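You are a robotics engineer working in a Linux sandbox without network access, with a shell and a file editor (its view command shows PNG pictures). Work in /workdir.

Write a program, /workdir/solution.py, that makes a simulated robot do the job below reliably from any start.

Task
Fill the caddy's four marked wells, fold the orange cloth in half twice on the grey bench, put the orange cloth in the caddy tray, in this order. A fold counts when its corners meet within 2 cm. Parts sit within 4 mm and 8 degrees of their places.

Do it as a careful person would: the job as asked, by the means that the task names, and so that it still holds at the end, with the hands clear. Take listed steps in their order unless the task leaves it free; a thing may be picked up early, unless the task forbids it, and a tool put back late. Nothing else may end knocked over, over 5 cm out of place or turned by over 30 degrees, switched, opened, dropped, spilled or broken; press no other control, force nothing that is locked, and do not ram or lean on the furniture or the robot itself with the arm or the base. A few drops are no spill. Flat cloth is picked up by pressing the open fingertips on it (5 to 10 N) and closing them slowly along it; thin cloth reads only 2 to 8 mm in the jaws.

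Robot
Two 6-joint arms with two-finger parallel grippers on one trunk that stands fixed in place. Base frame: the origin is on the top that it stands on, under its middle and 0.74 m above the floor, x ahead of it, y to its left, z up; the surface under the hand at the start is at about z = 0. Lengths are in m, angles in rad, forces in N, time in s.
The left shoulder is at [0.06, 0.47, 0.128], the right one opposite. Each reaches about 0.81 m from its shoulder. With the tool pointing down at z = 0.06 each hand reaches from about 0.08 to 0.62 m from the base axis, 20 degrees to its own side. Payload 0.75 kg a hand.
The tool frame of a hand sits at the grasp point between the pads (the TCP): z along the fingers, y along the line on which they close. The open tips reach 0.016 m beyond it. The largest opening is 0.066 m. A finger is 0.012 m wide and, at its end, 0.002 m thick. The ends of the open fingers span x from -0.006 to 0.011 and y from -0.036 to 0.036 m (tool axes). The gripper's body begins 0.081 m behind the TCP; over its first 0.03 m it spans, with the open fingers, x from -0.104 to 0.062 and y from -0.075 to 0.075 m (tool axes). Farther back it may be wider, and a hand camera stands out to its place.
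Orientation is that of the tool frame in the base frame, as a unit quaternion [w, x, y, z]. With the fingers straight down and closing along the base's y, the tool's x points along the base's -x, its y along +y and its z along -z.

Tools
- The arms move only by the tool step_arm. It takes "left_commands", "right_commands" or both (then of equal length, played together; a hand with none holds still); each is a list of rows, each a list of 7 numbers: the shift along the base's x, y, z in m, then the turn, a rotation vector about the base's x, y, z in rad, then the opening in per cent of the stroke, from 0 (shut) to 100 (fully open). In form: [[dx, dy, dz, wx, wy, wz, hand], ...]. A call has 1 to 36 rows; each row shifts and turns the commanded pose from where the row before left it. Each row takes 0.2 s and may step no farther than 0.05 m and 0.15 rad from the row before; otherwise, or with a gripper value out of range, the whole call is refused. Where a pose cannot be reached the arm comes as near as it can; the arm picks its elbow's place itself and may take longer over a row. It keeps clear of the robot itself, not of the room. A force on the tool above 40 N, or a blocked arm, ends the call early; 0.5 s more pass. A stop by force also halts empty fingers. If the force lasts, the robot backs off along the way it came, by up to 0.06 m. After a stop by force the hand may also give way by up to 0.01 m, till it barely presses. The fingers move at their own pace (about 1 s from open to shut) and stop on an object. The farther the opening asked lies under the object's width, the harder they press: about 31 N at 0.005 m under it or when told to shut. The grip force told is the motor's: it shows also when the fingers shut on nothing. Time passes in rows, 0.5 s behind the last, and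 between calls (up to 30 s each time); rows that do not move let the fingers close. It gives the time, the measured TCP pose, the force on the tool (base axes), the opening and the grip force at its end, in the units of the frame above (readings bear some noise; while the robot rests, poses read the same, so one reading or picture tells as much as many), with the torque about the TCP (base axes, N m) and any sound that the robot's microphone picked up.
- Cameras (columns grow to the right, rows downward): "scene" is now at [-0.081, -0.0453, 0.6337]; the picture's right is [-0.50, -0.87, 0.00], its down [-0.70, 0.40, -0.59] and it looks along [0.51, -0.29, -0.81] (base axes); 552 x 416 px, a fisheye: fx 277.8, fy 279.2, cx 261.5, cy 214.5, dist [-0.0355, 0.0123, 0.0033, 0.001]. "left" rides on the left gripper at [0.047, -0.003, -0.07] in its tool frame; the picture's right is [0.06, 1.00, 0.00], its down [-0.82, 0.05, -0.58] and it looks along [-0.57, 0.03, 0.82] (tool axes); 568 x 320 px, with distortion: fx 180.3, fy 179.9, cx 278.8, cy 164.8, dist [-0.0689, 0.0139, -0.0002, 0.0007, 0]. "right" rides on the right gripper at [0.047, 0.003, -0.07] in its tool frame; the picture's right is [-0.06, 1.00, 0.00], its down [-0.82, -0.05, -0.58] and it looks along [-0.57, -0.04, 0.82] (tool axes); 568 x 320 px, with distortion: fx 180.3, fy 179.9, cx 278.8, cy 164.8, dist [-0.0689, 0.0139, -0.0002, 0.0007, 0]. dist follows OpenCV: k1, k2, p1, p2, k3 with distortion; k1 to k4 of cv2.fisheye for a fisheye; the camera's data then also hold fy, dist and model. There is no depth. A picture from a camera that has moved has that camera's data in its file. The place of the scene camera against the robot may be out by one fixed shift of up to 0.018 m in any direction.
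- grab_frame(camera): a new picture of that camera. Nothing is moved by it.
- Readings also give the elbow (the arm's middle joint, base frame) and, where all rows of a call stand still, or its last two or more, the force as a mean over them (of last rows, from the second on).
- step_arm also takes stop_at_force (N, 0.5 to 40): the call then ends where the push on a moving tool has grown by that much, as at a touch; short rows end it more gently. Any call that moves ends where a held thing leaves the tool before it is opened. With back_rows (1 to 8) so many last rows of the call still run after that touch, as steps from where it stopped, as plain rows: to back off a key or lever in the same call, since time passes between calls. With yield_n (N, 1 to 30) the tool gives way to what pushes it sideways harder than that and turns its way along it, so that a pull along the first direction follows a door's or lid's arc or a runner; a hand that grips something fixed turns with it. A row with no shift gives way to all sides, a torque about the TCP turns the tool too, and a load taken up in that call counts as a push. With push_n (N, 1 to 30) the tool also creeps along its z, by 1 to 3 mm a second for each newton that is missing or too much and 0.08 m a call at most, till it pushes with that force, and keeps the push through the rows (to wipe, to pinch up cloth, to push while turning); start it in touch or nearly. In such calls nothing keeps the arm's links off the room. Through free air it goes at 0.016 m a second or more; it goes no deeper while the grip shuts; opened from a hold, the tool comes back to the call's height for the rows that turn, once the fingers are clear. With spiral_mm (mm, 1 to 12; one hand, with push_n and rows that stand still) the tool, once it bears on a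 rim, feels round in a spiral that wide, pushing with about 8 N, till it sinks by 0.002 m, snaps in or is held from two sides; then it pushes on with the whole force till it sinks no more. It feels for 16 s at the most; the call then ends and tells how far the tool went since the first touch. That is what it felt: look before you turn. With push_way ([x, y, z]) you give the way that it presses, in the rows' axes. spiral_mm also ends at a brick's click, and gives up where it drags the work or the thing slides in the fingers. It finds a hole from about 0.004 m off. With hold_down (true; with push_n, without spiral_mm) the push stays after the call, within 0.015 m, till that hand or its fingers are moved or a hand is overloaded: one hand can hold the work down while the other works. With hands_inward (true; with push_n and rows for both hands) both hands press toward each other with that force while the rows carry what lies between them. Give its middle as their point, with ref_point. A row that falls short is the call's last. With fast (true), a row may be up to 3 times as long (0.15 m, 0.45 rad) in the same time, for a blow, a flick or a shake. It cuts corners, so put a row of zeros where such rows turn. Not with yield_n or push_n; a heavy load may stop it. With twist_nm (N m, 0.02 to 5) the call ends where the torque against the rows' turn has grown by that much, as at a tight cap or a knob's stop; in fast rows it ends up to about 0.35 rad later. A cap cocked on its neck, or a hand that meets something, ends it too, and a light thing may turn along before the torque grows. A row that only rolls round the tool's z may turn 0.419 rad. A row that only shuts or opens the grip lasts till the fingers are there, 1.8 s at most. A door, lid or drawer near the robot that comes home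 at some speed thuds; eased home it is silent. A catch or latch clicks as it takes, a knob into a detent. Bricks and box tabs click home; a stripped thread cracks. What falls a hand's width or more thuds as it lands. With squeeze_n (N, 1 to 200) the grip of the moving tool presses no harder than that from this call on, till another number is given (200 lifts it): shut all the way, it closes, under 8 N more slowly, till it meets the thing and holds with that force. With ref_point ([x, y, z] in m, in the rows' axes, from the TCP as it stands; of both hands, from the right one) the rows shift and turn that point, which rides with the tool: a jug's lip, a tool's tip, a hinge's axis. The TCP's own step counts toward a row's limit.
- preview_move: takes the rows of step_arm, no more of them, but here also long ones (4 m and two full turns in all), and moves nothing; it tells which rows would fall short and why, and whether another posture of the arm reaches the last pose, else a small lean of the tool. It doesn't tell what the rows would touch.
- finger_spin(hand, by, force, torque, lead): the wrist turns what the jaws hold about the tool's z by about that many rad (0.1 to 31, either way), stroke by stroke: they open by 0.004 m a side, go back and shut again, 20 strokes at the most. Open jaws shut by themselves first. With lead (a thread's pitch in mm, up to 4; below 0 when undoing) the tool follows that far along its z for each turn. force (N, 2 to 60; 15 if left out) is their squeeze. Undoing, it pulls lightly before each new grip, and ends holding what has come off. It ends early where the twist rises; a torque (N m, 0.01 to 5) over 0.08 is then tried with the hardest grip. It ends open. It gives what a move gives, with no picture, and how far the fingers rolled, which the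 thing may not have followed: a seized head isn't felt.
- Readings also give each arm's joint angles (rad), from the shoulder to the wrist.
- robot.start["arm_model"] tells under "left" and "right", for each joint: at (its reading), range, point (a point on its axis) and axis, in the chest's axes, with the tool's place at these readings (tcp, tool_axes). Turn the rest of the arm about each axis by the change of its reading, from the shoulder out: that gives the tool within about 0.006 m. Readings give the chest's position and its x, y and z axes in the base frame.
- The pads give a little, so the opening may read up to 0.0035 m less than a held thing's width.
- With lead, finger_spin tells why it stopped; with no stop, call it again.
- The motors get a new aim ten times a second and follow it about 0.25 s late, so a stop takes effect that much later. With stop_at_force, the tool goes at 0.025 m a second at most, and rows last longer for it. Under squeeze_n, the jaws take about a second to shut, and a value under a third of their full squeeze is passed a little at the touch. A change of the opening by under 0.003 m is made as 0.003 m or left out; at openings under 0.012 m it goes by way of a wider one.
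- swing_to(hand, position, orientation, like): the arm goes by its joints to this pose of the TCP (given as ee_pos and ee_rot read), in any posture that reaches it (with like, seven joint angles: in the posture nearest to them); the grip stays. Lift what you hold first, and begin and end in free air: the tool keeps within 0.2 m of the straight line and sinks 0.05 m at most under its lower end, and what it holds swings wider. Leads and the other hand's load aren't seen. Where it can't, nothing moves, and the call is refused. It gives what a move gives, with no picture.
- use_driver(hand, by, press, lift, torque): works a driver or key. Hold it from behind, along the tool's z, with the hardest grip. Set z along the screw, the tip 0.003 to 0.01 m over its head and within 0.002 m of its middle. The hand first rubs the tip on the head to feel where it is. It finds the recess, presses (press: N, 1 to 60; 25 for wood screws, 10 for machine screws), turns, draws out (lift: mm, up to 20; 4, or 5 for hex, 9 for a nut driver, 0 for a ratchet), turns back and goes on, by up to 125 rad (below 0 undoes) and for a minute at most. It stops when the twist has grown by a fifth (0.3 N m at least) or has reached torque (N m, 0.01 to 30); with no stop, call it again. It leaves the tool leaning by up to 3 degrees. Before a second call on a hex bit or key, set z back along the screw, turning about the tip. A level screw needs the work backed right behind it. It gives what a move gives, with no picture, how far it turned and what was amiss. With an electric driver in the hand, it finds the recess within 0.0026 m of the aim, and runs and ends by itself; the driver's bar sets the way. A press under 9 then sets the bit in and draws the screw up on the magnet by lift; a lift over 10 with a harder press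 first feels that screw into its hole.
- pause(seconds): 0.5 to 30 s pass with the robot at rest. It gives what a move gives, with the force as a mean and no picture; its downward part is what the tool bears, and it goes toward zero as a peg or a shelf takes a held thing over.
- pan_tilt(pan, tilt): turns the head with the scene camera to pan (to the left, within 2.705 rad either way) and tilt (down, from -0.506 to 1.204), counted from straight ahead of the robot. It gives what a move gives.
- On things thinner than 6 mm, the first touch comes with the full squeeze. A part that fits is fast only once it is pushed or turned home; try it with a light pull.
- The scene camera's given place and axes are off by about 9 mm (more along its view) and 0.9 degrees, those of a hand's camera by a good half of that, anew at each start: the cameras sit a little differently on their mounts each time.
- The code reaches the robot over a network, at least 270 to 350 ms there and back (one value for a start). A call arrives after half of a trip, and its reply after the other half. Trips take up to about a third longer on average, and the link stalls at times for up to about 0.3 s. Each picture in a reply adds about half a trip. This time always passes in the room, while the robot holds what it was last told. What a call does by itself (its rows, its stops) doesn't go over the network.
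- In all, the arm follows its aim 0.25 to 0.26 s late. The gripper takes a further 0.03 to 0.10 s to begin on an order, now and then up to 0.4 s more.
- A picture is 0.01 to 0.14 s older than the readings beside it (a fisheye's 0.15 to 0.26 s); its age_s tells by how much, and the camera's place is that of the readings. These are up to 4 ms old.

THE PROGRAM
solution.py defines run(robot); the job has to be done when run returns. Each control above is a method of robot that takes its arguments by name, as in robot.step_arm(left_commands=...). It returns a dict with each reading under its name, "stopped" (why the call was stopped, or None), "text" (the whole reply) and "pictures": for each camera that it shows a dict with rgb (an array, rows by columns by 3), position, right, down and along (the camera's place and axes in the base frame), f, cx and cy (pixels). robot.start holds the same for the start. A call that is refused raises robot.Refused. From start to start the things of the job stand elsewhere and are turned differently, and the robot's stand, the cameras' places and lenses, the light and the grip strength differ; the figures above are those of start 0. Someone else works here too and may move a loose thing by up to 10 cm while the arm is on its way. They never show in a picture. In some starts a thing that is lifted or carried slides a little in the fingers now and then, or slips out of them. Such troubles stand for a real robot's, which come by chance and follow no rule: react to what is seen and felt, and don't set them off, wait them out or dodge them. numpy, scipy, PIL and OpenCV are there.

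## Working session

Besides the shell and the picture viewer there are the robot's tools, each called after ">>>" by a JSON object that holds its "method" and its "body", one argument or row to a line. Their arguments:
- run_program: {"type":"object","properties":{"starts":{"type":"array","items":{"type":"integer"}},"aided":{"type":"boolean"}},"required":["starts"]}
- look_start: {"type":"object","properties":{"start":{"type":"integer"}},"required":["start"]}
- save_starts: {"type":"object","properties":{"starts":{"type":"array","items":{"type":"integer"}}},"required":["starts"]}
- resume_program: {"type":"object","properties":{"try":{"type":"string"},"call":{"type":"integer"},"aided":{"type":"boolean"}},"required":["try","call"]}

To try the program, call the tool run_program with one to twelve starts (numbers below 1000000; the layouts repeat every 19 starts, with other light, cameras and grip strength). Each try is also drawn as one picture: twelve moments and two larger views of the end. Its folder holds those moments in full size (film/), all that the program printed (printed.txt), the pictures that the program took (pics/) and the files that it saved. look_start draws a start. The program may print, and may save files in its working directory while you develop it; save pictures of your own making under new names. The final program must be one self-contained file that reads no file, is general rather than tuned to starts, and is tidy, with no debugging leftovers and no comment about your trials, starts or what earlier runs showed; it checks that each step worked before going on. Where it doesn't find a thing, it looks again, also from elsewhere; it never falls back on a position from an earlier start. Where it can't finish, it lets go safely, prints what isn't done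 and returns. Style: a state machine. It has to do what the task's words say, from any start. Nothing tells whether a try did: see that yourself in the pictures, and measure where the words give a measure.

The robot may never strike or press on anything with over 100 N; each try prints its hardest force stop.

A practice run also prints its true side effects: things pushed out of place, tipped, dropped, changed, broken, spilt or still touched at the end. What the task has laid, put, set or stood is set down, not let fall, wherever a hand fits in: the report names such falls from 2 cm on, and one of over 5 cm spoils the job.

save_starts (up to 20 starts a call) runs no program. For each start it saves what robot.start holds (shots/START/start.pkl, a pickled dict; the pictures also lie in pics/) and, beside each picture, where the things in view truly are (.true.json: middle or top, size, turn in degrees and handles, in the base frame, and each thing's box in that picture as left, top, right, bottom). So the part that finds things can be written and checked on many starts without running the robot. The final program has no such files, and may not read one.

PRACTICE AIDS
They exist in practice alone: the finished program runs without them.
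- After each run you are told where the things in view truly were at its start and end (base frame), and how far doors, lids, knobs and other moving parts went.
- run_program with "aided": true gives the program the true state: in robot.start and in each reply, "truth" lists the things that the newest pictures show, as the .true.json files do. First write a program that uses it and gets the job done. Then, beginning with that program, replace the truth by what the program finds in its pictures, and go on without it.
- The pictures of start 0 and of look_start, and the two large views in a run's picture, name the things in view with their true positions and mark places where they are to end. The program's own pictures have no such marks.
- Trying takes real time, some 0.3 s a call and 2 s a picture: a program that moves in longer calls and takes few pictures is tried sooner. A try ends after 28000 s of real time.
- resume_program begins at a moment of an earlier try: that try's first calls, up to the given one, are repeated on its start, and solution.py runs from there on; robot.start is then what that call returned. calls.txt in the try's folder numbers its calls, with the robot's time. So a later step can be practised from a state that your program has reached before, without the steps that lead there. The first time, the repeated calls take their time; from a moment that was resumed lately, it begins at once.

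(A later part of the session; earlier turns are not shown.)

```bash
cd /workdir; cat dev/p3_arms.py dev/p7_dbg.py
```

```text
# ---------------------------------------------------------------- the robot

class Setback(Exception):
    """A step did not go as planned."""


class Arms:
    """Moves the soft arms to absolute poses, closing the loop on their readings, and takes pictures."""

    def __init__(self, robot):
        self.robot, self.reply = robot, robot.start
        self.pose, self.opening, self.mount, self.offsets = {}, {}, {}, {}
        self.take(robot.start)
        self.aim = dict(self.pose)
        for hand in HANDS:
            tcp, axes = self.pose[hand]
            view = View(robot.start["pictures"][hand])
            self.opening[hand] = STROKE if self.gap(hand) > 0.05 else 0.0
            self.mount[hand] = ((view.origin - tcp) @ axes, view.axes @ axes)
            self.offsets[hand] = [finger_offset(view, tcp, axes, self.gap(hand))]

    def take(self, reply):
        self.reply = reply
        for hand in HANDS:
            w, x, y, z = reply[hand + "_ee_rot"]
            self.pose[hand] = (np.array(reply[hand + "_ee_pos"], float), Rotation.from_quat([x, y, z, w]).as_matrix())

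    def gap(self, hand):
        return self.reply[hand + "_finger_gap"]

    def squeeze(self, hand):
        return self.reply[hand + "_finger_force"]

    def point(self, hand, local):
        tcp, axes = self.pose[hand]
        return tcp + axes @ local

    def play(self, rows, **options):
        """Plays rows of (shift, turn, opening in m); a stop that was not asked for is a setback."""
        for begin in range(0, len(next(iter(rows.values()))), 36):
            commands = {hand + "_commands": [[*map(float, row[:6]), float(np.clip(100 * row[6] / STROKE, 0, 100))]
                                             for row in rows[hand][begin:begin + 36]] for hand in rows}
            self.take(self.robot.step_arm(**commands, **options))
            if self.reply["stopped"]:
                log("STOP", self.reply["stopped"])  #D
                self.aim.update({hand: self.pose[hand] for hand in rows})
                if "spiral_mm" in options:
                    return
                raise Setback(self.reply["stopped"])

    def move(self, paths, step=0.04, trust=0.5, rest=0, **options):
        """Runs each hand through its list of poses. The share trust of the present lag is taken to last."""
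        rows = {hand: [] for hand in paths}
        for hand in paths:
            (aim, axes), (tcp, read) = self.aim[hand], self.pose[hand]
            self.aim[hand] = (aim + trust * (tcp - aim), turn(trust * turn_between(axes, read)) @ axes)
        for goals in zip(*paths.values()):
            goals = [within_reach(hand, *goal) for hand, goal in zip(paths, goals)]
            legs = {hand: np.r_[goal - self.aim[hand][0], turn_between(self.aim[hand][1], axes)]
                    for hand, (goal, axes) in zip(paths, goals)}
            count = 1 + int(max(max(np.linalg.norm(leg[:3]) / step, np.linalg.norm(leg[3:]) / 0.14)
                                for leg in legs.values()))
            for hand, goal in zip(paths, goals):
                rows[hand] += [np.r_[legs[hand] / count, self.opening[hand]]] * count
                self.aim[hand] = goal
        for hand in paths:
            rows[hand] += [np.r_[np.zeros(6), self.opening[hand]]] * rest
        self.play(rows, **options)
        for hand in paths: log("   move", hand, self.aim[hand][0], "lag", (1000 * (self.pose[hand][0] - self.aim[hand][0])).round(1), np.degrees(turn_between(self.aim[hand][1], self.pose[hand][1])).round(1), "F", self.reply[hand + "_wrist_force"], self.gap(hand), self.squeeze(hand))  #D
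        if any(np.linalg.norm(self.aim[hand][0] - self.pose[hand][0]) > 0.05 for hand in paths):
            log(self.reply["text"])  #D
            self.aim.update({hand: self.pose[hand] for hand in paths})
            raise Setback("the arm fell short of its aim")

    def shift(self, shifts, step=0.04, **options):
        """Shifts the command of each hand by so much, whatever its lag."""
        self.move({hand: [(self.aim[hand][0] + by, self.aim[hand][1])] for hand, by in shifts.items()},
                  step=step, trust=0.0, **options)

    def jacobian(self, hand):
        """The shift and turn of the tool (rows) for a turn of each joint (columns)."""
        (tcp, axes), elbow = self.pose[hand], np.array(self.reply[hand + "_elbow"])
        wrist = tcp - WRIST_TO_TCP * axes[:, 2]
        fore, across = unit(wrist - elbow), way(outward(hand, wrist) + np.pi / 2)
        joints = ((UP, SHOULDER[hand]), (across, SHOULDER[hand]), (across, elbow),
                  (fore, wrist), (unit(np.cross(fore, axes[:, 2])), wrist), (axes[:, 2], wrist))
        return np.array([np.r_[np.cross(axis, tcp - point), axis] for axis, point in joints]).T

    def run_up(self, hand, by):
        """Poses to the command shifted by so much, with each joint arriving the way it turns when the tool sinks."""
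        jacobian, (aim, axes) = self.jacobian(hand), self.aim[hand]
        sides = np.sign(np.linalg.lstsq(jacobian, np.r_[-UP, 0, 0, 0], rcond=None)[0] + [0.2, 9, 0, 0.1, 0, 0.1])
        back = -jacobian @ (sides * SLACK)
        return [(aim + by + back[:3], turn(back[3:]) @ axes)] * 2 + [(aim + by, axes)]

    def settle(self, goals, local, tolerance, tries=3, run_up=False):
        """Nudges the hands until the point local (tool axes) of each reads at its goal.

        A run-up takes the play out of the joints, so that the hand can go on straight down from there."""
        for attempt in range(tries):
            misses = {hand: goal - self.point(hand, local) for hand, goal in goals.items()}
            log("   settle", [(1000 * m).round(1) for m in misses.values()])  #D
            if all(np.linalg.norm(miss / tolerance) < 1 for miss in misses.values()) and (attempt or not run_up):
                return
            misses = {hand: miss * min(1, 0.02 / np.linalg.norm(miss)) for hand, miss in misses.items()}
            if run_up:
                self.move({hand: self.run_up(hand, miss) for hand, miss in misses.items()}, 0.014, 0.0)
            else:
                self.shift(misses, 0.008)

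    def grip(self, openings, rows=1):
        """Changes the openings over so many rows."""
        self.work_jaws({hand: np.linspace(self.opening[hand], goal, rows + 1)[1:] for hand, goal in openings.items()})

    def work_jaws(self, ramps, shifts=None, turns=None, **options):
        """Takes the jaws of each hand through a series of openings, with a shift and a turn of the fingertips for each."""
        rows = {hand: np.c_[np.zeros((len(ramp) + 1, 6)), [*ramp, ramp[-1]]] for hand, ramp in ramps.items()}
        for hand, series in rows.items():
            aim, axes = self.aim[hand]
            series[:-1, 3:6] = turns[hand] if turns else 0.0
            series[:-1, :3] = np.cross(axes @ TIP, series[:-1, 3:6]) + (shifts[hand] if shifts else 0.0)
            self.aim[hand] = (aim + series[:, :3].sum(0), turn(series[:, 3:6].sum(0)) @ axes)
            self.opening[hand] = ramps[hand][-1]
        self.play(rows, **options)
        for hand in ramps: log("   grip", hand, self.gap(hand), self.squeeze(hand), self.pose[hand][0], self.reply[hand + "_wrist_force"])  #D

    def touch(self, hands, force):
        """Lets the hands sink until they press down with that force."""
        for _ in range(12):
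            before = {hand: self.pose[hand][0][2] for hand in hands}
            self.press({hand: [self.opening[hand]] * 3 for hand in hands}, force)
            if all(before[hand] - self.pose[hand][0][2] < 0.003 for hand in hands):
                return
        raise Setback("the hand found nothing to rest on")

    def press(self, ramps, force, **options):
        """Works the jaws while the hands keep pressing down."""
        try:
            self.work_jaws(ramps, push_n=force, push_way=[0, 0, -1], **options)
        finally:
            for hand in ramps:
                self.aim[hand] = (self.pose[hand][0] - (0 if self.reply["stopped"] else 0.008) * UP, self.aim[hand][1])

    def level_jaws(self, hands, force):
        """Rocks each hand both ways on its open fingertips, and leaves it where it stands lowest: on both of them."""
        pivots = {hand: unit(np.cross(self.aim[hand][1][:, 1], UP)) for hand in hands}
        ramps, heights = {hand: [self.opening[hand]] * 3 for hand in hands}, []
        for angle in (-ROCK, 2 * ROCK):
            self.press(ramps, force, turns={hand: np.outer([0.5, 0.5, 0], angle * pivots[hand]) for hand in hands})
            heights.append({hand: self.point(hand, TIP)[2] for hand in hands})
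        misses = {hand: np.clip((heights[0][hand] - heights[1][hand]) / self.opening[hand], -ROCK, ROCK) for hand in hands}
        self.press(ramps, force, turns={hand: np.outer([0.5, 0.5, 0], (misses[hand] - ROCK) * pivots[hand]) for hand in hands})
        for hand in hands: log("level", hand, [round(1000 * h[hand], 1) for h in heights], round(1000 * self.point(hand, TIP)[2], 1), "miss %.3f y_z %.3f" % (misses[hand], self.pose[hand][1][2, 1]))  #D

    def look(self, camera):
        """A picture; that of a hand has its mounting error taken out and the fingers marked."""
        view = View(self.robot.grab_frame(camera=camera)["pictures"][camera])
        if camera in HANDS:
            place, facing = self.mount[camera]
            axes = Rotation.from_matrix(view.axes.T @ facing).as_matrix()
            tcp, offsets = view.origin - axes @ place, self.offsets[camera]
            self.pose[camera] = (tcp, axes)
            if len(offsets) < 3 and self.gap(camera) > STROKE - 0.001:
                offsets.append(finger_offset(view, tcp, axes, self.gap(camera)))
                log("offsets", offsets)  #D
            view.origin = view.origin - axes @ max(offsets, key=lambda offset: offset[1])[0]
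            view.free = ~finger_cover(view, tcp, axes, self.gap(camera))
        return view

    def unwind(self, hand, pose):
        """Swings an arm whose wrist has gone over through its straight posture to a pose, in the posture of the start."""
        if self.reply[hand + "_joint angles"][5] < 0:
            x, y, z, w = Rotation.from_matrix(pose[1]).as_quat()
            self.take(self.robot.swing_to(hand=hand, position=list(pose[0]), orientation=[w, x, y, z],
                                          like=list(self.robot.start[hand + "_joint angles"])))
            self.aim[hand] = self.pose[hand]

    def head(self, pan, tilt):
        self.take(self.robot.pan_tilt(pan=pan, tilt=tilt))


# ---------------------------------------------------------------- room for the hands

def hand_points(gap):
    """Points on the outside of a gripper with its camera (tool axes)."""
    sections = [(0.016, -0.002, 0.008, 0.002), (0.002, -0.008, 0.013, 0.007), (-0.012, -0.012, 0.016, 0.011),
                (-0.026, -0.016, 0.019, 0.016), (-0.04, -0.02, 0.023, 0.021), (-0.053, -0.024, 0.03, 0.034),
                (-0.07, -0.024, 0.03, 0.04)]
    fingers = [[x, side * (gap / 2 + y), z] for z, back, front, thick in sections
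               for x in (back, front) for y in (0, thick) for side in (-1, 1)]
    body = [[x, y, -0.085] for x in np.linspace(-0.104, 0.062, 8) for y in np.linspace(-0.075, 0.075, 7)
            if x > -0.05 or abs(y) < 0.03]
    camera = [[x, y, z] for x, z in ((0.035, -0.06), (0.05, -0.062), (0.066, -0.08)) for y in (-0.022, 0, 0.022)]
    return np.array(fingers + body + camera)


def clearance(points, obstacles):
    """Least distance of points from the bench's back wall and from obstacles, rows of (x, y, radius, top)."""
    beside = np.linalg.norm(points[:, None, :2] - obstacles[:, :2], axis=2) - obstacles[:, 2]
    above = points[:, 2:] - obstacles[:, 3]
    apart = np.where((beside > 0) & (above > 0), np.hypot(beside, above), np.maximum(beside, above))
    return min(apart.min(), WALL_X - points[:, 0].max())


def apart(left, right, margin=0.025):
    """Whether the two grippers keep clear of each other in these poses."""
    a, b = (tcp + hand_points(STROKE) @ axes.T for tcp, axes in (left, right))
    return np.linalg.norm(a[:, None] - b, axis=2).min() > margin


def spin_of(hand, pose):
    """How far the hand is turned from having its camera on the shoulder's side."""
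    return wrap(bearing(np.cross(pose[1][:, 1], UP)) - outward(hand, pose[0]))


def route(hand, start, goal, points, obstacles, margin=0.025):
    """Poses up, across and down that keep points (tool axes) clear of the obstacles and the wrist within its roll."""
    stops, spins = [start, goal], (spin_of(hand, start), spin_of(hand, goal))
    if abs(spins[0] - spins[1]) > 1.5:
        middle = (start[0] + goal[0]) / 2
        stops.insert(1, (middle, tool_axes(outward(hand, middle) + np.mean(spins), 0.2, outward(hand, middle))))
    sweep = np.vstack([a[0] + t * (b[0] - a[0]) + points @ (turn(t * turn_between(a[1], b[1])) @ a[1]).T
                       for a, b in zip(stops, stops[1:]) for t in np.linspace(0, 1, 14)])
    lift = max(0.0, margin - sweep[:, 2].min())
    for obstacle in obstacles[obstacles[:, 3] < TALL]:
        near = np.linalg.norm(sweep[:, :2] - obstacle[:2], axis=1) < obstacle[2] + margin
        lift = max(lift, obstacle[3] + margin - sweep[near, 2].min(initial=1.0))
    return [(point + lift * UP, axes) for point, axes in stops] + [goal]

import time, pickle  #D
np.set_printoptions(precision=4, suppress=True, linewidth=220)  #D
DBG = dict(n=0, file=None, truth=None, count=0)  #D
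def log(*a):  #D
    DBG["file"] = DBG["file"] or open("log.txt", "w")  #D
    print(f"#{DBG['n']}", *a, file=DBG["file"], flush=True)  #D
def draw(view, pixels, save=False, colour=(0, 255, 255), k=2):  #D
    if not hasattr(view, "im"): view.im = cv2.resize(np.uint8(np.clip(view.rgb * 170, 0, 255))[..., ::-1].copy(), None, fx=k, fy=k, interpolation=cv2.INTER_CUBIC)  #D
    for p in np.clip(pixels, -999, 999): cv2.circle(view.im, (int((p[0] + .5) * k), int((p[1] + .5) * k)), 1, colour, -1)  #D
    cv2.imwrite(f"d{DBG['n']:04d}.jpg", view.im)  #D
def keep(name, image): cv2.imwrite(f"{name}{DBG['n']:04d}.jpg", image)  #D
class Spy:  #D
    def __init__(s, robot): s.r, s.start, s.Refused, s.f = robot, robot.start, robot.Refused, open("data.pkl", "wb"); DBG["truth"] = robot.start.get("truth"); s.fix()  #D
    def fix(s):  #D
        if "left" not in (s.start.get("pictures") or {}) or "right" not in s.start["pictures"] or "left_ee_pos" not in s.start:  #D
            s.start = dict(s.pause(seconds=0.5)); s.start["pictures"] = {h: s.grab_frame(camera=h)["pictures"][h] for h in HANDS}  #D
    def __getattr__(s, name):  #D
        def call(**k):  #D
            r = getattr(s.r, name)(**k); DBG["n"] += 1  #D
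            if r.get("truth"): DBG["truth"] = r["truth"]  #D
            q = {a: v for a, v in r.items() if a != "pictures"}; q["pictures"] = {c: {a: v for a, v in p.items() if a != "rgb"} for c, p in (r.get("pictures") or {}).items()}  #D
            pickle.dump(dict(n=DBG["n"], name=name, k=k, r=q), s.f); s.f.flush()  #D
            return r  #D
        return call  #D
def truth(name="orange cloth"): return next((t for t in DBG["truth"] or [] if t["name"] == name), None)  #D
def show(outline, corners=(), marks=(), name="c"):  #D
    plan = outline.plan; k = 420 / plan.size; im = cv2.resize(np.uint8(np.clip(plan.lay(outline.view, outline.view.rgb) * 170, 0, 255))[..., ::-1].transpose(1, 0, 2)[::-1, ::-1].copy(), None, fx=k, fy=k, interpolation=cv2.INTER_CUBIC)  #D
    px = lambda p: tuple(int(v) for v in (plan.size - 0.5 - plan.cells(p)[::-1]) * k)  #D
    for i, c in enumerate(corners):  #D
        cv2.line(im, px(c.tip), px(c.tip - 0.015 * c.inward), (255, 0, 0), 1); cv2.putText(im, f"{c.score:.2f}"[1:], px(c.tip - 0.02 * c.inward), 0, 0.4, (255, 0, 0), 1)  #D
    for m in marks: cv2.circle(im, px(m), 4, (0, 0, 255), 1)  #D
    t = truth()  #D
    if t:  #D
        for i, c in enumerate(t["own_corners"]): cv2.putText(im, str(i), tuple(np.add(px(np.array(c)), (-4, 4))), 0, 0.4, (0, 110, 0), 1)  #D
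        log("TRUTH", t["lies_open"], np.array(t["own_corners"]).ravel())  #D
    keep(name, im)  #D
def snap(view, name): keep(name, cv2.cvtColor(np.uint8(np.clip(view.rgb * 170, 0, 255)), cv2.COLOR_RGB2BGR))  #D
def T(tag):  #D
    t = truth()  #D
    if t:  #D
        c = np.array(t["own_corners"]); d = np.linalg.norm(c[:, None] - c, axis=2) * 1000  #D
        log("T", tag, t["lies_open"], t["top_z"], " ".join(str(np.round(1000 * p).astype(int)) for p in c), "meet", sorted(int(d[i, j]) for i in range(4) for j in range(i) if d[i, j] < 70))  #D
def near_truth(p):  #D
    t = truth()  #D
    if t:  #D
        c = np.array(t["own_corners"]) - p; i = np.linalg.norm(c, axis=1).argmin(); return int(i), np.round(1000 * c[i]).astype(int)  #D
```

```bash
cd /workdir; cat dev/p8_job.py
```

```text
# ---------------------------------------------------------------- the job

PARK = {"left": (np.array([0.22, 0.5, 0.25]), tool_axes(0.0)), "right": (np.array([0.25, -0.47, 0.25]), tool_axes(0.0))}
LOOKOUTS = (("right", (0.28, -0.2, 0.3)), ("left", (0.28, 0.15, 0.3)), ("right", (0.45, -0.2, 0.26)),
            ("left", (0.45, 0.15, 0.26)))
SLIDES = [(slid, turned) for turned in (0.0, 0.2, -0.2, 0.45, -0.45)        # how a part may have moved in the fingers
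          for slid in (0.0, 0.007, 0.014, 0.021, 0.028, 0.035, 0.042, -0.007)]
PART_TRIES = 12
SETBACKS = 16


class Wells:
    """A state machine: each state does one step, checks it and returns the state that follows."""

    def __init__(self, robot):
        self.arms = Arms(robot)
        self.caddy = None
        self.caddy_seen = None          # the caddy as the scene camera has it
        self.caddy_error = None         # the caddy as the right hand has it, in the axes of caddy_seen
        self.parts = {}                 # where each part was last seen
        self.seated = set()
        self.stowed = False             # whether the cloth was seen to lie in the tray
        self.misses = []                # (part, place) where a closer look did not find it
        self.tries = Counter()
        self.move = None                # the move under way
        self.held = None                # pose of the held part in tool axes
        self.clutter = np.zeros((0, 4))

    # ------------------------------------------------------------ shared steps

    def obstacles(self, but=None):
        rows = [POLE, self.clutter] + [footprint(part, pose) for part, pose in self.parts.items() if part is not but]
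        if self.caddy is not None:
            corners = self.caddy.outline(margin=-0.004)
            for a, b in zip(corners, np.roll(corners, 1, axis=0)):
                rows += [[[*spot[:2], 0.004, Caddy.TOP]] for spot in np.linspace(a, b, 12)]
        return np.vstack(rows)

    def travel(self, hand, goal, load=None, but=None, step=0.045):
        """Takes a hand, with the points of its load (tool axes), to a pose over whatever stands between."""
        points = hand_points(self.arms.opening[hand])
        points = points if load is None else np.vstack([points, load])
        self.arms.move({hand: route(hand, self.arms.pose[hand], goal, points, self.obstacles(but))}, step)

    def park(self):
        arms, paths = self.arms, {}
        for hand in HANDS:
            tcp, axes = arms.pose[hand]
            if np.linalg.norm(tcp - PARK[hand][0]) > 0.04:
                start = (level(tcp, max(tcp[2], 0.2)), axes)
                poses = route(hand, start, PARK[hand], hand_points(STROKE), self.obstacles())
                paths[hand] = [start] + poses + poses[-1:] * (4 - len(poses))
        if paths:
            arms.move(paths, 0.048)

    def overview(self):
        """Parks the hands and takes a scene picture, in which the caddy is found anew."""
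        self.park()
        for pan in (0.0, -0.45, 0.45):
            self.arms.head(pan, 1.0)
            view = self.arms.look("scene")
            if self.seated:
                middle, yaws, spread = self.caddy.origin, self.caddy.yaw + np.arange(-0.6, 0.61, 0.15), 0.16
            else:
                middle, yaws, spread = np.array([0.38, -0.1, 0.0]), np.arange(0, 6.28, 0.17), 0.33
            score, caddy = Caddy.search(view, middle, yaws, spread, self.tries["tray"] > 0)
            log("overview caddy", score)  #D
            if score > 0.3:
                yaws = caddy.yaw + np.arange(-0.15, 0.16, 0.02)
                self.caddy_seen = Caddy.search(view, caddy.origin, yaws, 0.02, self.tries["tray"] > 0)[1]
                self.place_caddy(self.caddy_seen)
                return view
        raise Setback("the caddy is not in sight")

    def place_caddy(self, caddy):
        self.caddy = caddy
        self.parts.update({part: caddy.seat(part) for part in self.seated})

    def correct_caddy(self):
        """Places the caddy where the right hand will find it, by how far off the scene camera was before."""
        seen, error = self.caddy_seen, self.caddy_error
        if error:
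            self.place_caddy(Caddy(seen.at(error.origin), seen.axes @ error.axes))

    def map_clutter(self, view, but_cloth=False):
        """Notes where the bench is not bare, leaving out the caddy and the parts."""
        plan = Plan((0.36, 0.0), 0.62, 0.004)
        known = np.any([view.mask("teal", 0.5)] + [part.cover(view, pose, 0.008) for part, pose in self.parts.items()], 0)
        if but_cloth:
            cloth = cv2.morphologyEx(np.uint8(view.mask("orange")), cv2.MORPH_OPEN, np.ones((4, 4), np.uint8))
            known |= cv2.dilate(cloth, np.ones((9, 9), np.uint8)) > 0
        busy = plan.lay(view, ((view.sat > 0.14) | (view.val < 0.55)) & ~known) > 0.5
        busy &= plan.fill(self.caddy.outline(margin=0.03)) == 0
        busy &= (plan.points[..., 0] > 0.08) & (plan.points[..., 0] < WALL_X - 0.03)
        spots, counts = np.unique(np.round(plan.points[busy][:, :2] / 0.02), axis=0, return_counts=True)
        spots = 0.02 * spots[counts > 2]
        soft = view.holds(view.mask("orange"), view.project(np.c_[spots, np.zeros(len(spots))]))
        self.clutter = np.c_[spots, np.full(len(spots), 0.01), np.where(soft, 0.03, 0.042)]

    # ------------------------------------------------------------ filling the wells

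    def locate(self, view, part):
        """Looks for a part anywhere in a picture but in its well, standing or lying; gives the fit and its pose."""
        def doubt(spot):
            failed = sum(other is part and np.linalg.norm(level(spot - place)) < 0.08 for other, place in self.misses)
            return 0.15 * failed + (0.3 if abs(spot[1]) > 0.42 else 0) + (1 if abs(spot[1]) > 0.7 else 0)

        free = view.free
        view.free = free & ~np.any([other.cover(view, self.caddy.seat(other), 0.006) for other in self.seated] + [~free], 0)
        score, pose = part.search(view, doubt)
        if score < 0.6 or self.tries[part]:
            fallen = part.search(view, doubt, lying=True)
            log("lying", fallen)  #D
            score, pose = max((score, pose), (fallen[0] - 0.05, fallen[1]), key=first)
        view.free = free
        log("locate", part.name, score, pose)  #D
        return score, pose

    def in_well(self, view, part):
        """How well the picture fits the part standing in its well."""
        free, view.free = view.free, view.free & ~view.mask("teal", 0.5)
        score, _ = part.slide(view, self.caddy.seat(part), 0.007, 0.001)
        view.free = free
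        log("in_well", part.name, score)  #D
        return score

    def survey(self):
        """Finds the caddy and the parts. One that was seated may be hidden; it counts unless it is seen elsewhere."""
        view = self.overview()
        self.parts = {}
        for part in PARTS:
            inside = self.in_well(view, part)
            score, pose = self.locate(view, part) if inside < 0.4 else (0.0, None)
            if score > (0.65 if part in self.seated else 0.35) and (
                    inside < 0.15 or np.linalg.norm(pose.foot - self.caddy.seat(part).foot) > 0.02):
                self.seated.discard(part)
                self.parts[part] = pose
            elif inside > 0.15:
                self.seated.add(part)
        self.place_caddy(self.caddy)
        self.map_clutter(view)
        if len(self.seated) == len(PARTS):
            return None if self.tries["tray"] else self.survey_cloth
        if self.tries["setback"] >= SETBACKS:
            return None
        return self.choose_part if len(self.parts) == len(PARTS) else self.search_bench

    def search_bench(self):
        """Looks through the hand cameras for the parts that the scene camera does not show."""
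        for hand, point in LOOKOUTS:
            missing = [part for part in PARTS if part not in self.parts]
            if missing:
                self.arms.opening[hand] = STROKE
                self.travel(hand, (np.array(point), tool_axes(outward(hand, np.array(point)), 0.1)))
                view = self.arms.look(hand)
                for part in missing:
                    score, pose = self.locate(view, part)
                    if score > 0.3:
                        self.parts[part] = pose
                self.park()
        return self.choose_part

    def plan_for(self, part):
        """Straight into the well if that is comfortable, else first to a better place or back onto its foot."""
        pose, obstacles = self.parts[part], self.obstacles(part)
        if pose.axis[2] < 0.7:
            spots = free_spots(obstacles, self.caddy, level(pose.foot), 4)
            move = plan_move(part, pose, [Pose(spot, UP) for spot in spots], HANDS, (0.95, 1.05, 1.15), obstacles)
            turned = [Pose(spot + part.radius * UP - part.grip * axis, axis) for spot in spots[:2] for axis in ring(10)]
            if not np.isfinite(move.cost):
                turned = [goal for goal in turned if any(
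                    best_grasp(hand, part, goal, 1.0, obstacles)[0] < 5 for hand in HANDS)]
                move = plan_move(part, pose, turned, HANDS, (1.57, 1.3, 1.85, 1.05, 2.1), obstacles)
            return move
        move = plan_move(part, pose, [self.caddy.seat(part)], ["right"], (0.2, 0.1, 0.0, 0.3, 0.4, 0.5, 0.6), obstacles)
        if move.cost > 6:
            spots = free_spots(obstacles, self.caddy, np.array([0.25, -0.1, 0.0]), 3)
            goals = [Pose(spot, UP) for spot in spots if np.linalg.norm(spot - pose.foot) > 0.06]
            relay = plan_move(part, pose, goals, HANDS, (0.2, 0.0, 0.4, 0.6, 0.8), obstacles)
            move = min(move, relay._replace(cost=relay.cost + 6 + 3 * self.tries[part]), key=first)
        return move

    def choose_part(self):
        """Takes the far wells first, so that the hand camera has the empty ones under it."""
        waiting = [part for part in self.parts if part not in self.seated and self.tries[part] < PART_TRIES]
        for part in sorted(waiting, key=lambda part: -np.linalg.norm(self.caddy.seat(part).foot - SHOULDER["right"])):
            self.move = self.plan_for(part)
            log("plan", part.name, self.move.cost, self.move.hand, self.move.goal)  #D
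            if np.isfinite(self.move.cost):
                self.tries[part] += 1
                return self.approach_part
        return None

    def see_part(self, view, part, tracking):
        """Finds a loose part in a hand camera's picture, where it was last seen or near there."""
        def upright(pose):
            return np.r_[pose.axis[:2] / 0.05, pose.foot[2] / 0.012]

        def fallen(pose):
            return np.r_[pose.axis[2] / 0.1, (pose.foot[2] - part.radius) / 0.012]

        last = self.parts[part]
        best = part.fit(view, last, upright if last.axis[2] > 0.7 else fallen) if tracking else (0.0, None)
        for lying in (False, True):
            if best[0] < 0.5:
                score, pose = part.search(view, lambda spot: int(np.linalg.norm(level(spot - last.foot)) > 0.18), lying)
                if score > 0.35:
                    best = max(best, part.fit(view, pose, fallen if lying else upright), key=first)
        log("see_part", part.name, best)  #D
        if best[1]: draw(view, part.edges(view, best[1])[1])  #D
        return best[1] if best[0] > 0.4 else None

    def approach_part(self):
        """Looks at the part from above and from close by, and plans anew if it is not as it was planned for."""
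        _, part, hand, axes, _, _ = self.move
        arms = self.arms
        if np.linalg.norm(arms.pose[other_hand(hand)][0] - PARK[other_hand(hand)][0]) > 0.04:
            self.park()
        arms.opening[hand] = STROKE
        for close in (False, True):
            last = self.parts[part]
            tcp = grasp_at(part, last, axes)
            if close:
                arms.move({hand: [(level(tcp, arms.pose[hand][0][2]), axes), (tcp + 0.04 * UP, axes)]}, 0.025, 1.0)
            else:
                self.travel(hand, (tcp + 0.095 * axes[:, 2] / axes[2, 2], axes))
            pose = self.see_part(arms.look(hand), part, close)
            if pose is None:
                self.misses.append((part, last.foot))
                return self.survey
            self.parts[part] = pose
            moved = np.linalg.norm(level(pose.foot - last.foot))
            if moved > (0.015 if close else 0.05) or pose.axis @ last.axis < 0.97:
                arms.shift({hand: 0.06 * close * UP})
                return self.choose_part
        return self.grip_part

    def grip_part(self):
        _, part, hand, axes, _, _ = self.move
        arms, pose = self.arms, self.parts[part]
        if pose.axis[2] < 0.7:
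            axes = turn(np.cross(axes[:, 1], unit(axes[:, 1] - pose.axis * (axes[:, 1] @ pose.axis)))) @ axes
        tcp = grasp_at(part, pose, axes)
        arms.opening[hand] = min(STROKE, part.width + 0.02)
        arms.move({hand: [(level(tcp, arms.pose[hand][0][2]), axes), (tcp, axes)]}, 0.015, 1.0)
        arms.settle({hand: tcp}, np.zeros(3), np.array([0.002, 0.002, 0.003]))
        tcp, axes = arms.pose[hand]
        self.held = Pose((pose.foot - tcp) @ axes * [1, 0, 1], unit(pose.axis @ axes * [1, 0, 1]))
        arms.grip({hand: part.width + 0.004})
        arms.grip({hand: 0.0})
        self.check_grip()
        self.tries["seat"] = 0
        return self.carry_part

    def check_grip(self):
        if self.arms.gap(self.move.hand) < 0.008:
            raise Setback(f"the {self.move.part.name} is not in the fingers")

    def see_held(self, view, lowered=False, jolted=False):
        """Measures how the part sits in the fingers, where it may have slid or turned; gives its pose.

        The mouth of the well is left out if it may hide the foot, or if the foot is as dark as the well."""
        self.check_grip()
        part, (tcp, axes) = self.move.part, self.arms.pose[self.move.hand]
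        last = Pose(tcp + axes @ self.held.foot, axes @ self.held.axis)
        up = (tcp - last.foot) @ last.axis
        free = view.free
        if lowered or part.colours[0] == "black":
            view.free = free & ~self.caddy.mouth(view, part)
        best = (part.agreement(view, last) + part.overlap(view, last) + 0.06, last)
        for slid, turned in SLIDES:
            if best[0] < (1.7 if jolted else 1.1) or slid == turned == 0:
                axis = turn(turned * axes[:, 1]) @ last.axis
                guess = Pose(last.foot + up * last.axis - (up + slid) * axis, axis)

                def prior(pose):
                    off = pose.foot - guess.foot + (up + slid) * (pose.axis - axis)
                    return np.r_[off @ axes / [0.004, 0.0015, 0.008], (pose.axis - axis) @ axes / [0.06, 0.04, 0.06]]

                share, pose = part.fit(view, guess, prior)
                best = max(best, (share + part.overlap(view, pose) - 3 * abs(slid) - 0.3 * abs(turned), pose), key=first)
        pose = best[1] if best[0] > 0.6 else last
        log("see_held", round(best[0], 2), (1000 * self.held.foot).round(1), "->", (1000 * (pose.foot - tcp) @ axes).round(1), np.degrees(pose.axis @ axes).round(1))  #D
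        draw(view, part.edges(view, pose)[1])  #D
        self.held = Pose((pose.foot - tcp) @ axes, pose.axis @ axes)
        view.free = free & ~part.cover(view, pose)
        return pose

    def holding_at(self, foot, axis, axes):
        """The tool pose near these axes that puts the held part's foot and axis there."""
        axes = turn(np.cross(axes @ self.held.axis, axis)) @ axes
        return foot - axes @ self.held.foot, axes

    def load(self):
        """Points round both ends of the held part (tool axes)."""
        part, (foot, axis) = self.move.part, self.held
        return np.vstack([end + part.radius * ring(8) @ frame(axis).T for end in (foot, foot + part.height * axis)])

    def carry_part(self):
        """Lifts the part, finds the caddy through the hand's camera and takes the part over its well."""
        _, part, hand, _, axes, goal = self.move
        arms = self.arms
        arms.shift({hand: 0.05 * UP}, 0.015)
        self.see_held(arms.look(hand))
        if np.linalg.norm(goal.foot - self.caddy.seat(part).foot) > 0.001:
            return self.stand_part
        self.correct_caddy()
        lean = lean_of(self.holding_at(goal.foot, UP, axes)[1])
        if not self.caddy_error or self.tries[part] > 1:
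            self.place_caddy(self.look_for_caddy(0.15, 0.04)[1][-1])
        self.see_caddy(*self.look_for_caddy(0.08, -0.01), 0.01)
        seat = self.caddy.seat(part)
        if np.linalg.norm(seat.foot - goal.foot) > 0.05:
            cost, axes = best_grasp(hand, part, seat, lean, self.obstacles(part))
            if not np.isfinite(cost):
                raise Setback("the well is out of reach")
        self.travel(hand, self.holding_at(seat.foot + 0.05 * seat.axis, seat.axis, axes), self.load(), part, 0.02)
        return self.align_part

    def look_for_caddy(self, height, back):
        """Takes the held part that high over its well and that far short of it; gives a picture and guesses."""
        _, part, hand, _, axes, _ = self.move
        tcp, axes = self.holding_at(self.caddy.seat(part).foot + height * UP, UP, axes)
        axes = turn(max(lean_of(axes) - 0.22, 0.0) * axes[:, 1]) @ axes
        tcp = tcp + back * unit(level(axes[:, 0]))
        while np.linalg.norm(tcp - WRIST_TO_TCP * axes[:, 2] - SHOULDER[hand]) > 0.58:
            tcp = tcp - 0.01 * way(outward(hand, tcp))
        self.travel(hand, (tcp, axes), self.load(), part, 0.03)
        view = self.arms.look(hand)
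        self.see_held(view)
        score, found = Caddy.search(view, self.caddy.origin, self.caddy.yaw + np.arange(-0.6, 0.61, 0.05), 0.13)
        log("caddy search", score, found and found.origin - self.caddy.origin)  #D
        return view, [self.caddy] + [found] * (score > 0.04)

    def see_caddy(self, view, guesses, leeway):
        """Fits the caddy in a hand camera's picture, leaving out what the parts in its wells cover."""
        def fit(guess):
            view.free = ~np.any([~free] + [part.cover(view, guess.seat(part), 0.002) for part in self.seated], 0)
            return guess.fit(view, self.move.part.well, leeway)

        free = view.free
        count, caddy = max(map(fit, guesses), key=first)
        if count < 45 and leeway > 0.003:
            shifted = [Caddy(guess.origin + shift, guess.axes) for guess in guesses
                       for shift in np.vstack([0.007 * ring(6), 0.015 * ring(10)])]
            count, caddy = max((count + 3, caddy), *map(fit, shifted), key=first)
        log("see_caddy", count, caddy.at(Caddy.WELLS[self.move.part.well]), np.degrees(caddy.axes[:2, 2]).round(1))  #D
        draw(view, view.project(caddy.at(caddy.edges(caddy.local(view.origin))[0])))  #D
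        draw(view, caddy.match(view, 2)[1], colour=(0, 0, 255))  #D
        if count < 20 and leeway > 0.003:
            raise Setback("the wells cannot be made out")
        if count >= 10:
            self.place_caddy(caddy)

    def see_offset(self, leeway, **how):
        """From one picture of both: the held part's foot and axis against the mouth of its well (caddy axes)."""
        view = self.arms.look(self.move.hand)
        pose = self.see_held(view, **how)
        self.see_caddy(view, [self.caddy], leeway)
        miss, axis = self.caddy.local(pose.foot) - Caddy.WELLS[self.move.part.well], pose.axis @ self.caddy.axes
        log("OFFSET", (1000 * miss).round(1), np.degrees(axis[:2]).round(1))  #D
        return miss, np.linalg.norm(axis[:2])

    def align_part(self):
        """Brings the foot just over the well, upright."""
        part, hand, arms = self.move.part, self.move.hand, self.arms
        for look in range(6):
            miss, lean = self.see_offset(0.002 if look else 0.006, jolted=not look and self.tries["seat"] > 0)
            if look and np.linalg.norm(miss[:2]) < 0.0008 + 0.0002 * look and 0.001 < miss[2] < 0.009 and lean < 0.06:
                break
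            mouth, up = self.caddy.at(Caddy.WELLS[part.well]), self.caddy.axes[:, 2]
            if lean > 0.03 or np.linalg.norm(miss[:2]) > 0.008:
                arms.move({hand: [self.holding_at(mouth + 0.018 * up, up, arms.pose[hand][1])]}, 0.015, 1.0)
            arms.settle({hand: mouth + 0.005 * up}, self.held.foot, np.array([0.0006, 0.0006, 0.002]), run_up=True)
        return self.seat_part

    def seat_part(self):
        """Lowers the part into the well, every other time feeling for it, and lets go only when it is seen to be in."""
        part, hand, arms = self.move.part, self.move.hand, self.arms
        self.tries["seat"] += 1
        if self.tries["seat"] % 2:
            arms.shift({hand: -0.016 * UP}, 0.003)
        else:
            arms.press({hand: [0.0] * 3}, 6, spiral_mm=5)
            log("SPIRAL", arms.reply["text"][:300])  #D
        miss, _ = self.see_offset(0.002, lowered=True)
        if miss[2] > -0.004 or np.linalg.norm(miss[:2]) > 0.003 - 0.45 * miss[2]:
            arms.shift({hand: 0.04 * UP}, 0.01)
            self.tries[part] += 1
            if self.tries[part] >= PART_TRIES:
                raise Setback(f"the {part.name} does not go into its well")
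            return self.align_part
        arms.shift({hand: -(Caddy.TOP - Caddy.FLOOR + miss[2] + 0.001) * UP}, 0.004)
        self.seated.add(part)
        self.parts[part] = self.caddy.seat(part)
        self.caddy_error = Caddy(self.caddy_seen.local(self.caddy.origin), self.caddy_seen.axes.T @ self.caddy.axes)
        return self.release_part

    def stand_part(self):
        """Sets the held part down on the bench."""
        _, part, hand, _, axes, goal = self.move
        self.travel(hand, self.holding_at(goal.foot + 0.035 * UP, goal.axis, axes), self.load(), part, 0.03)
        self.see_held(self.arms.look(hand))
        self.arms.move({hand: [self.holding_at(goal.foot + 0.012 * UP, goal.axis, axes)]}, 0.01, 1.0)
        self.arms.touch([hand], 3)
        self.parts[part] = goal
        return self.release_part

    def release_part(self):
        hand, arms = self.move.hand, self.arms
        self.held = None
        arms.grip({hand: self.move.part.width + 0.014}, 3)
        arms.shift({hand: 0.09 * UP}, 0.02)
        return self.survey

    # ------------------------------------------------------------ setbacks

    def recover(self):
        """Puts back a part that is still held, frees the hands and starts from a new look."""
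        arms = self.arms
        if self.held is not None:
            arms.grip({self.move.hand: 0.0})
        if self.held is not None and arms.gap(self.move.hand) > 0.008:
            if self.move.goal is self.parts[self.move.part]:
                return self.lower_part
            self.move = self.move._replace(place=self.move.pick, goal=self.parts[self.move.part])
            arms.shift({self.move.hand: 0.04 * UP}, 0.02)
            self.see_held(arms.look(self.move.hand))
            return self.stand_part
        self.held = None
        arms.grip({hand: max(arms.gap(hand), 0.045) for hand in HANDS})
        return self.survey

    def lower_part(self):
        """The last resort for a held part: straight down until it rests."""
        self.held = None
        self.arms.touch([self.move.hand], 3)
        return self.release_part
```

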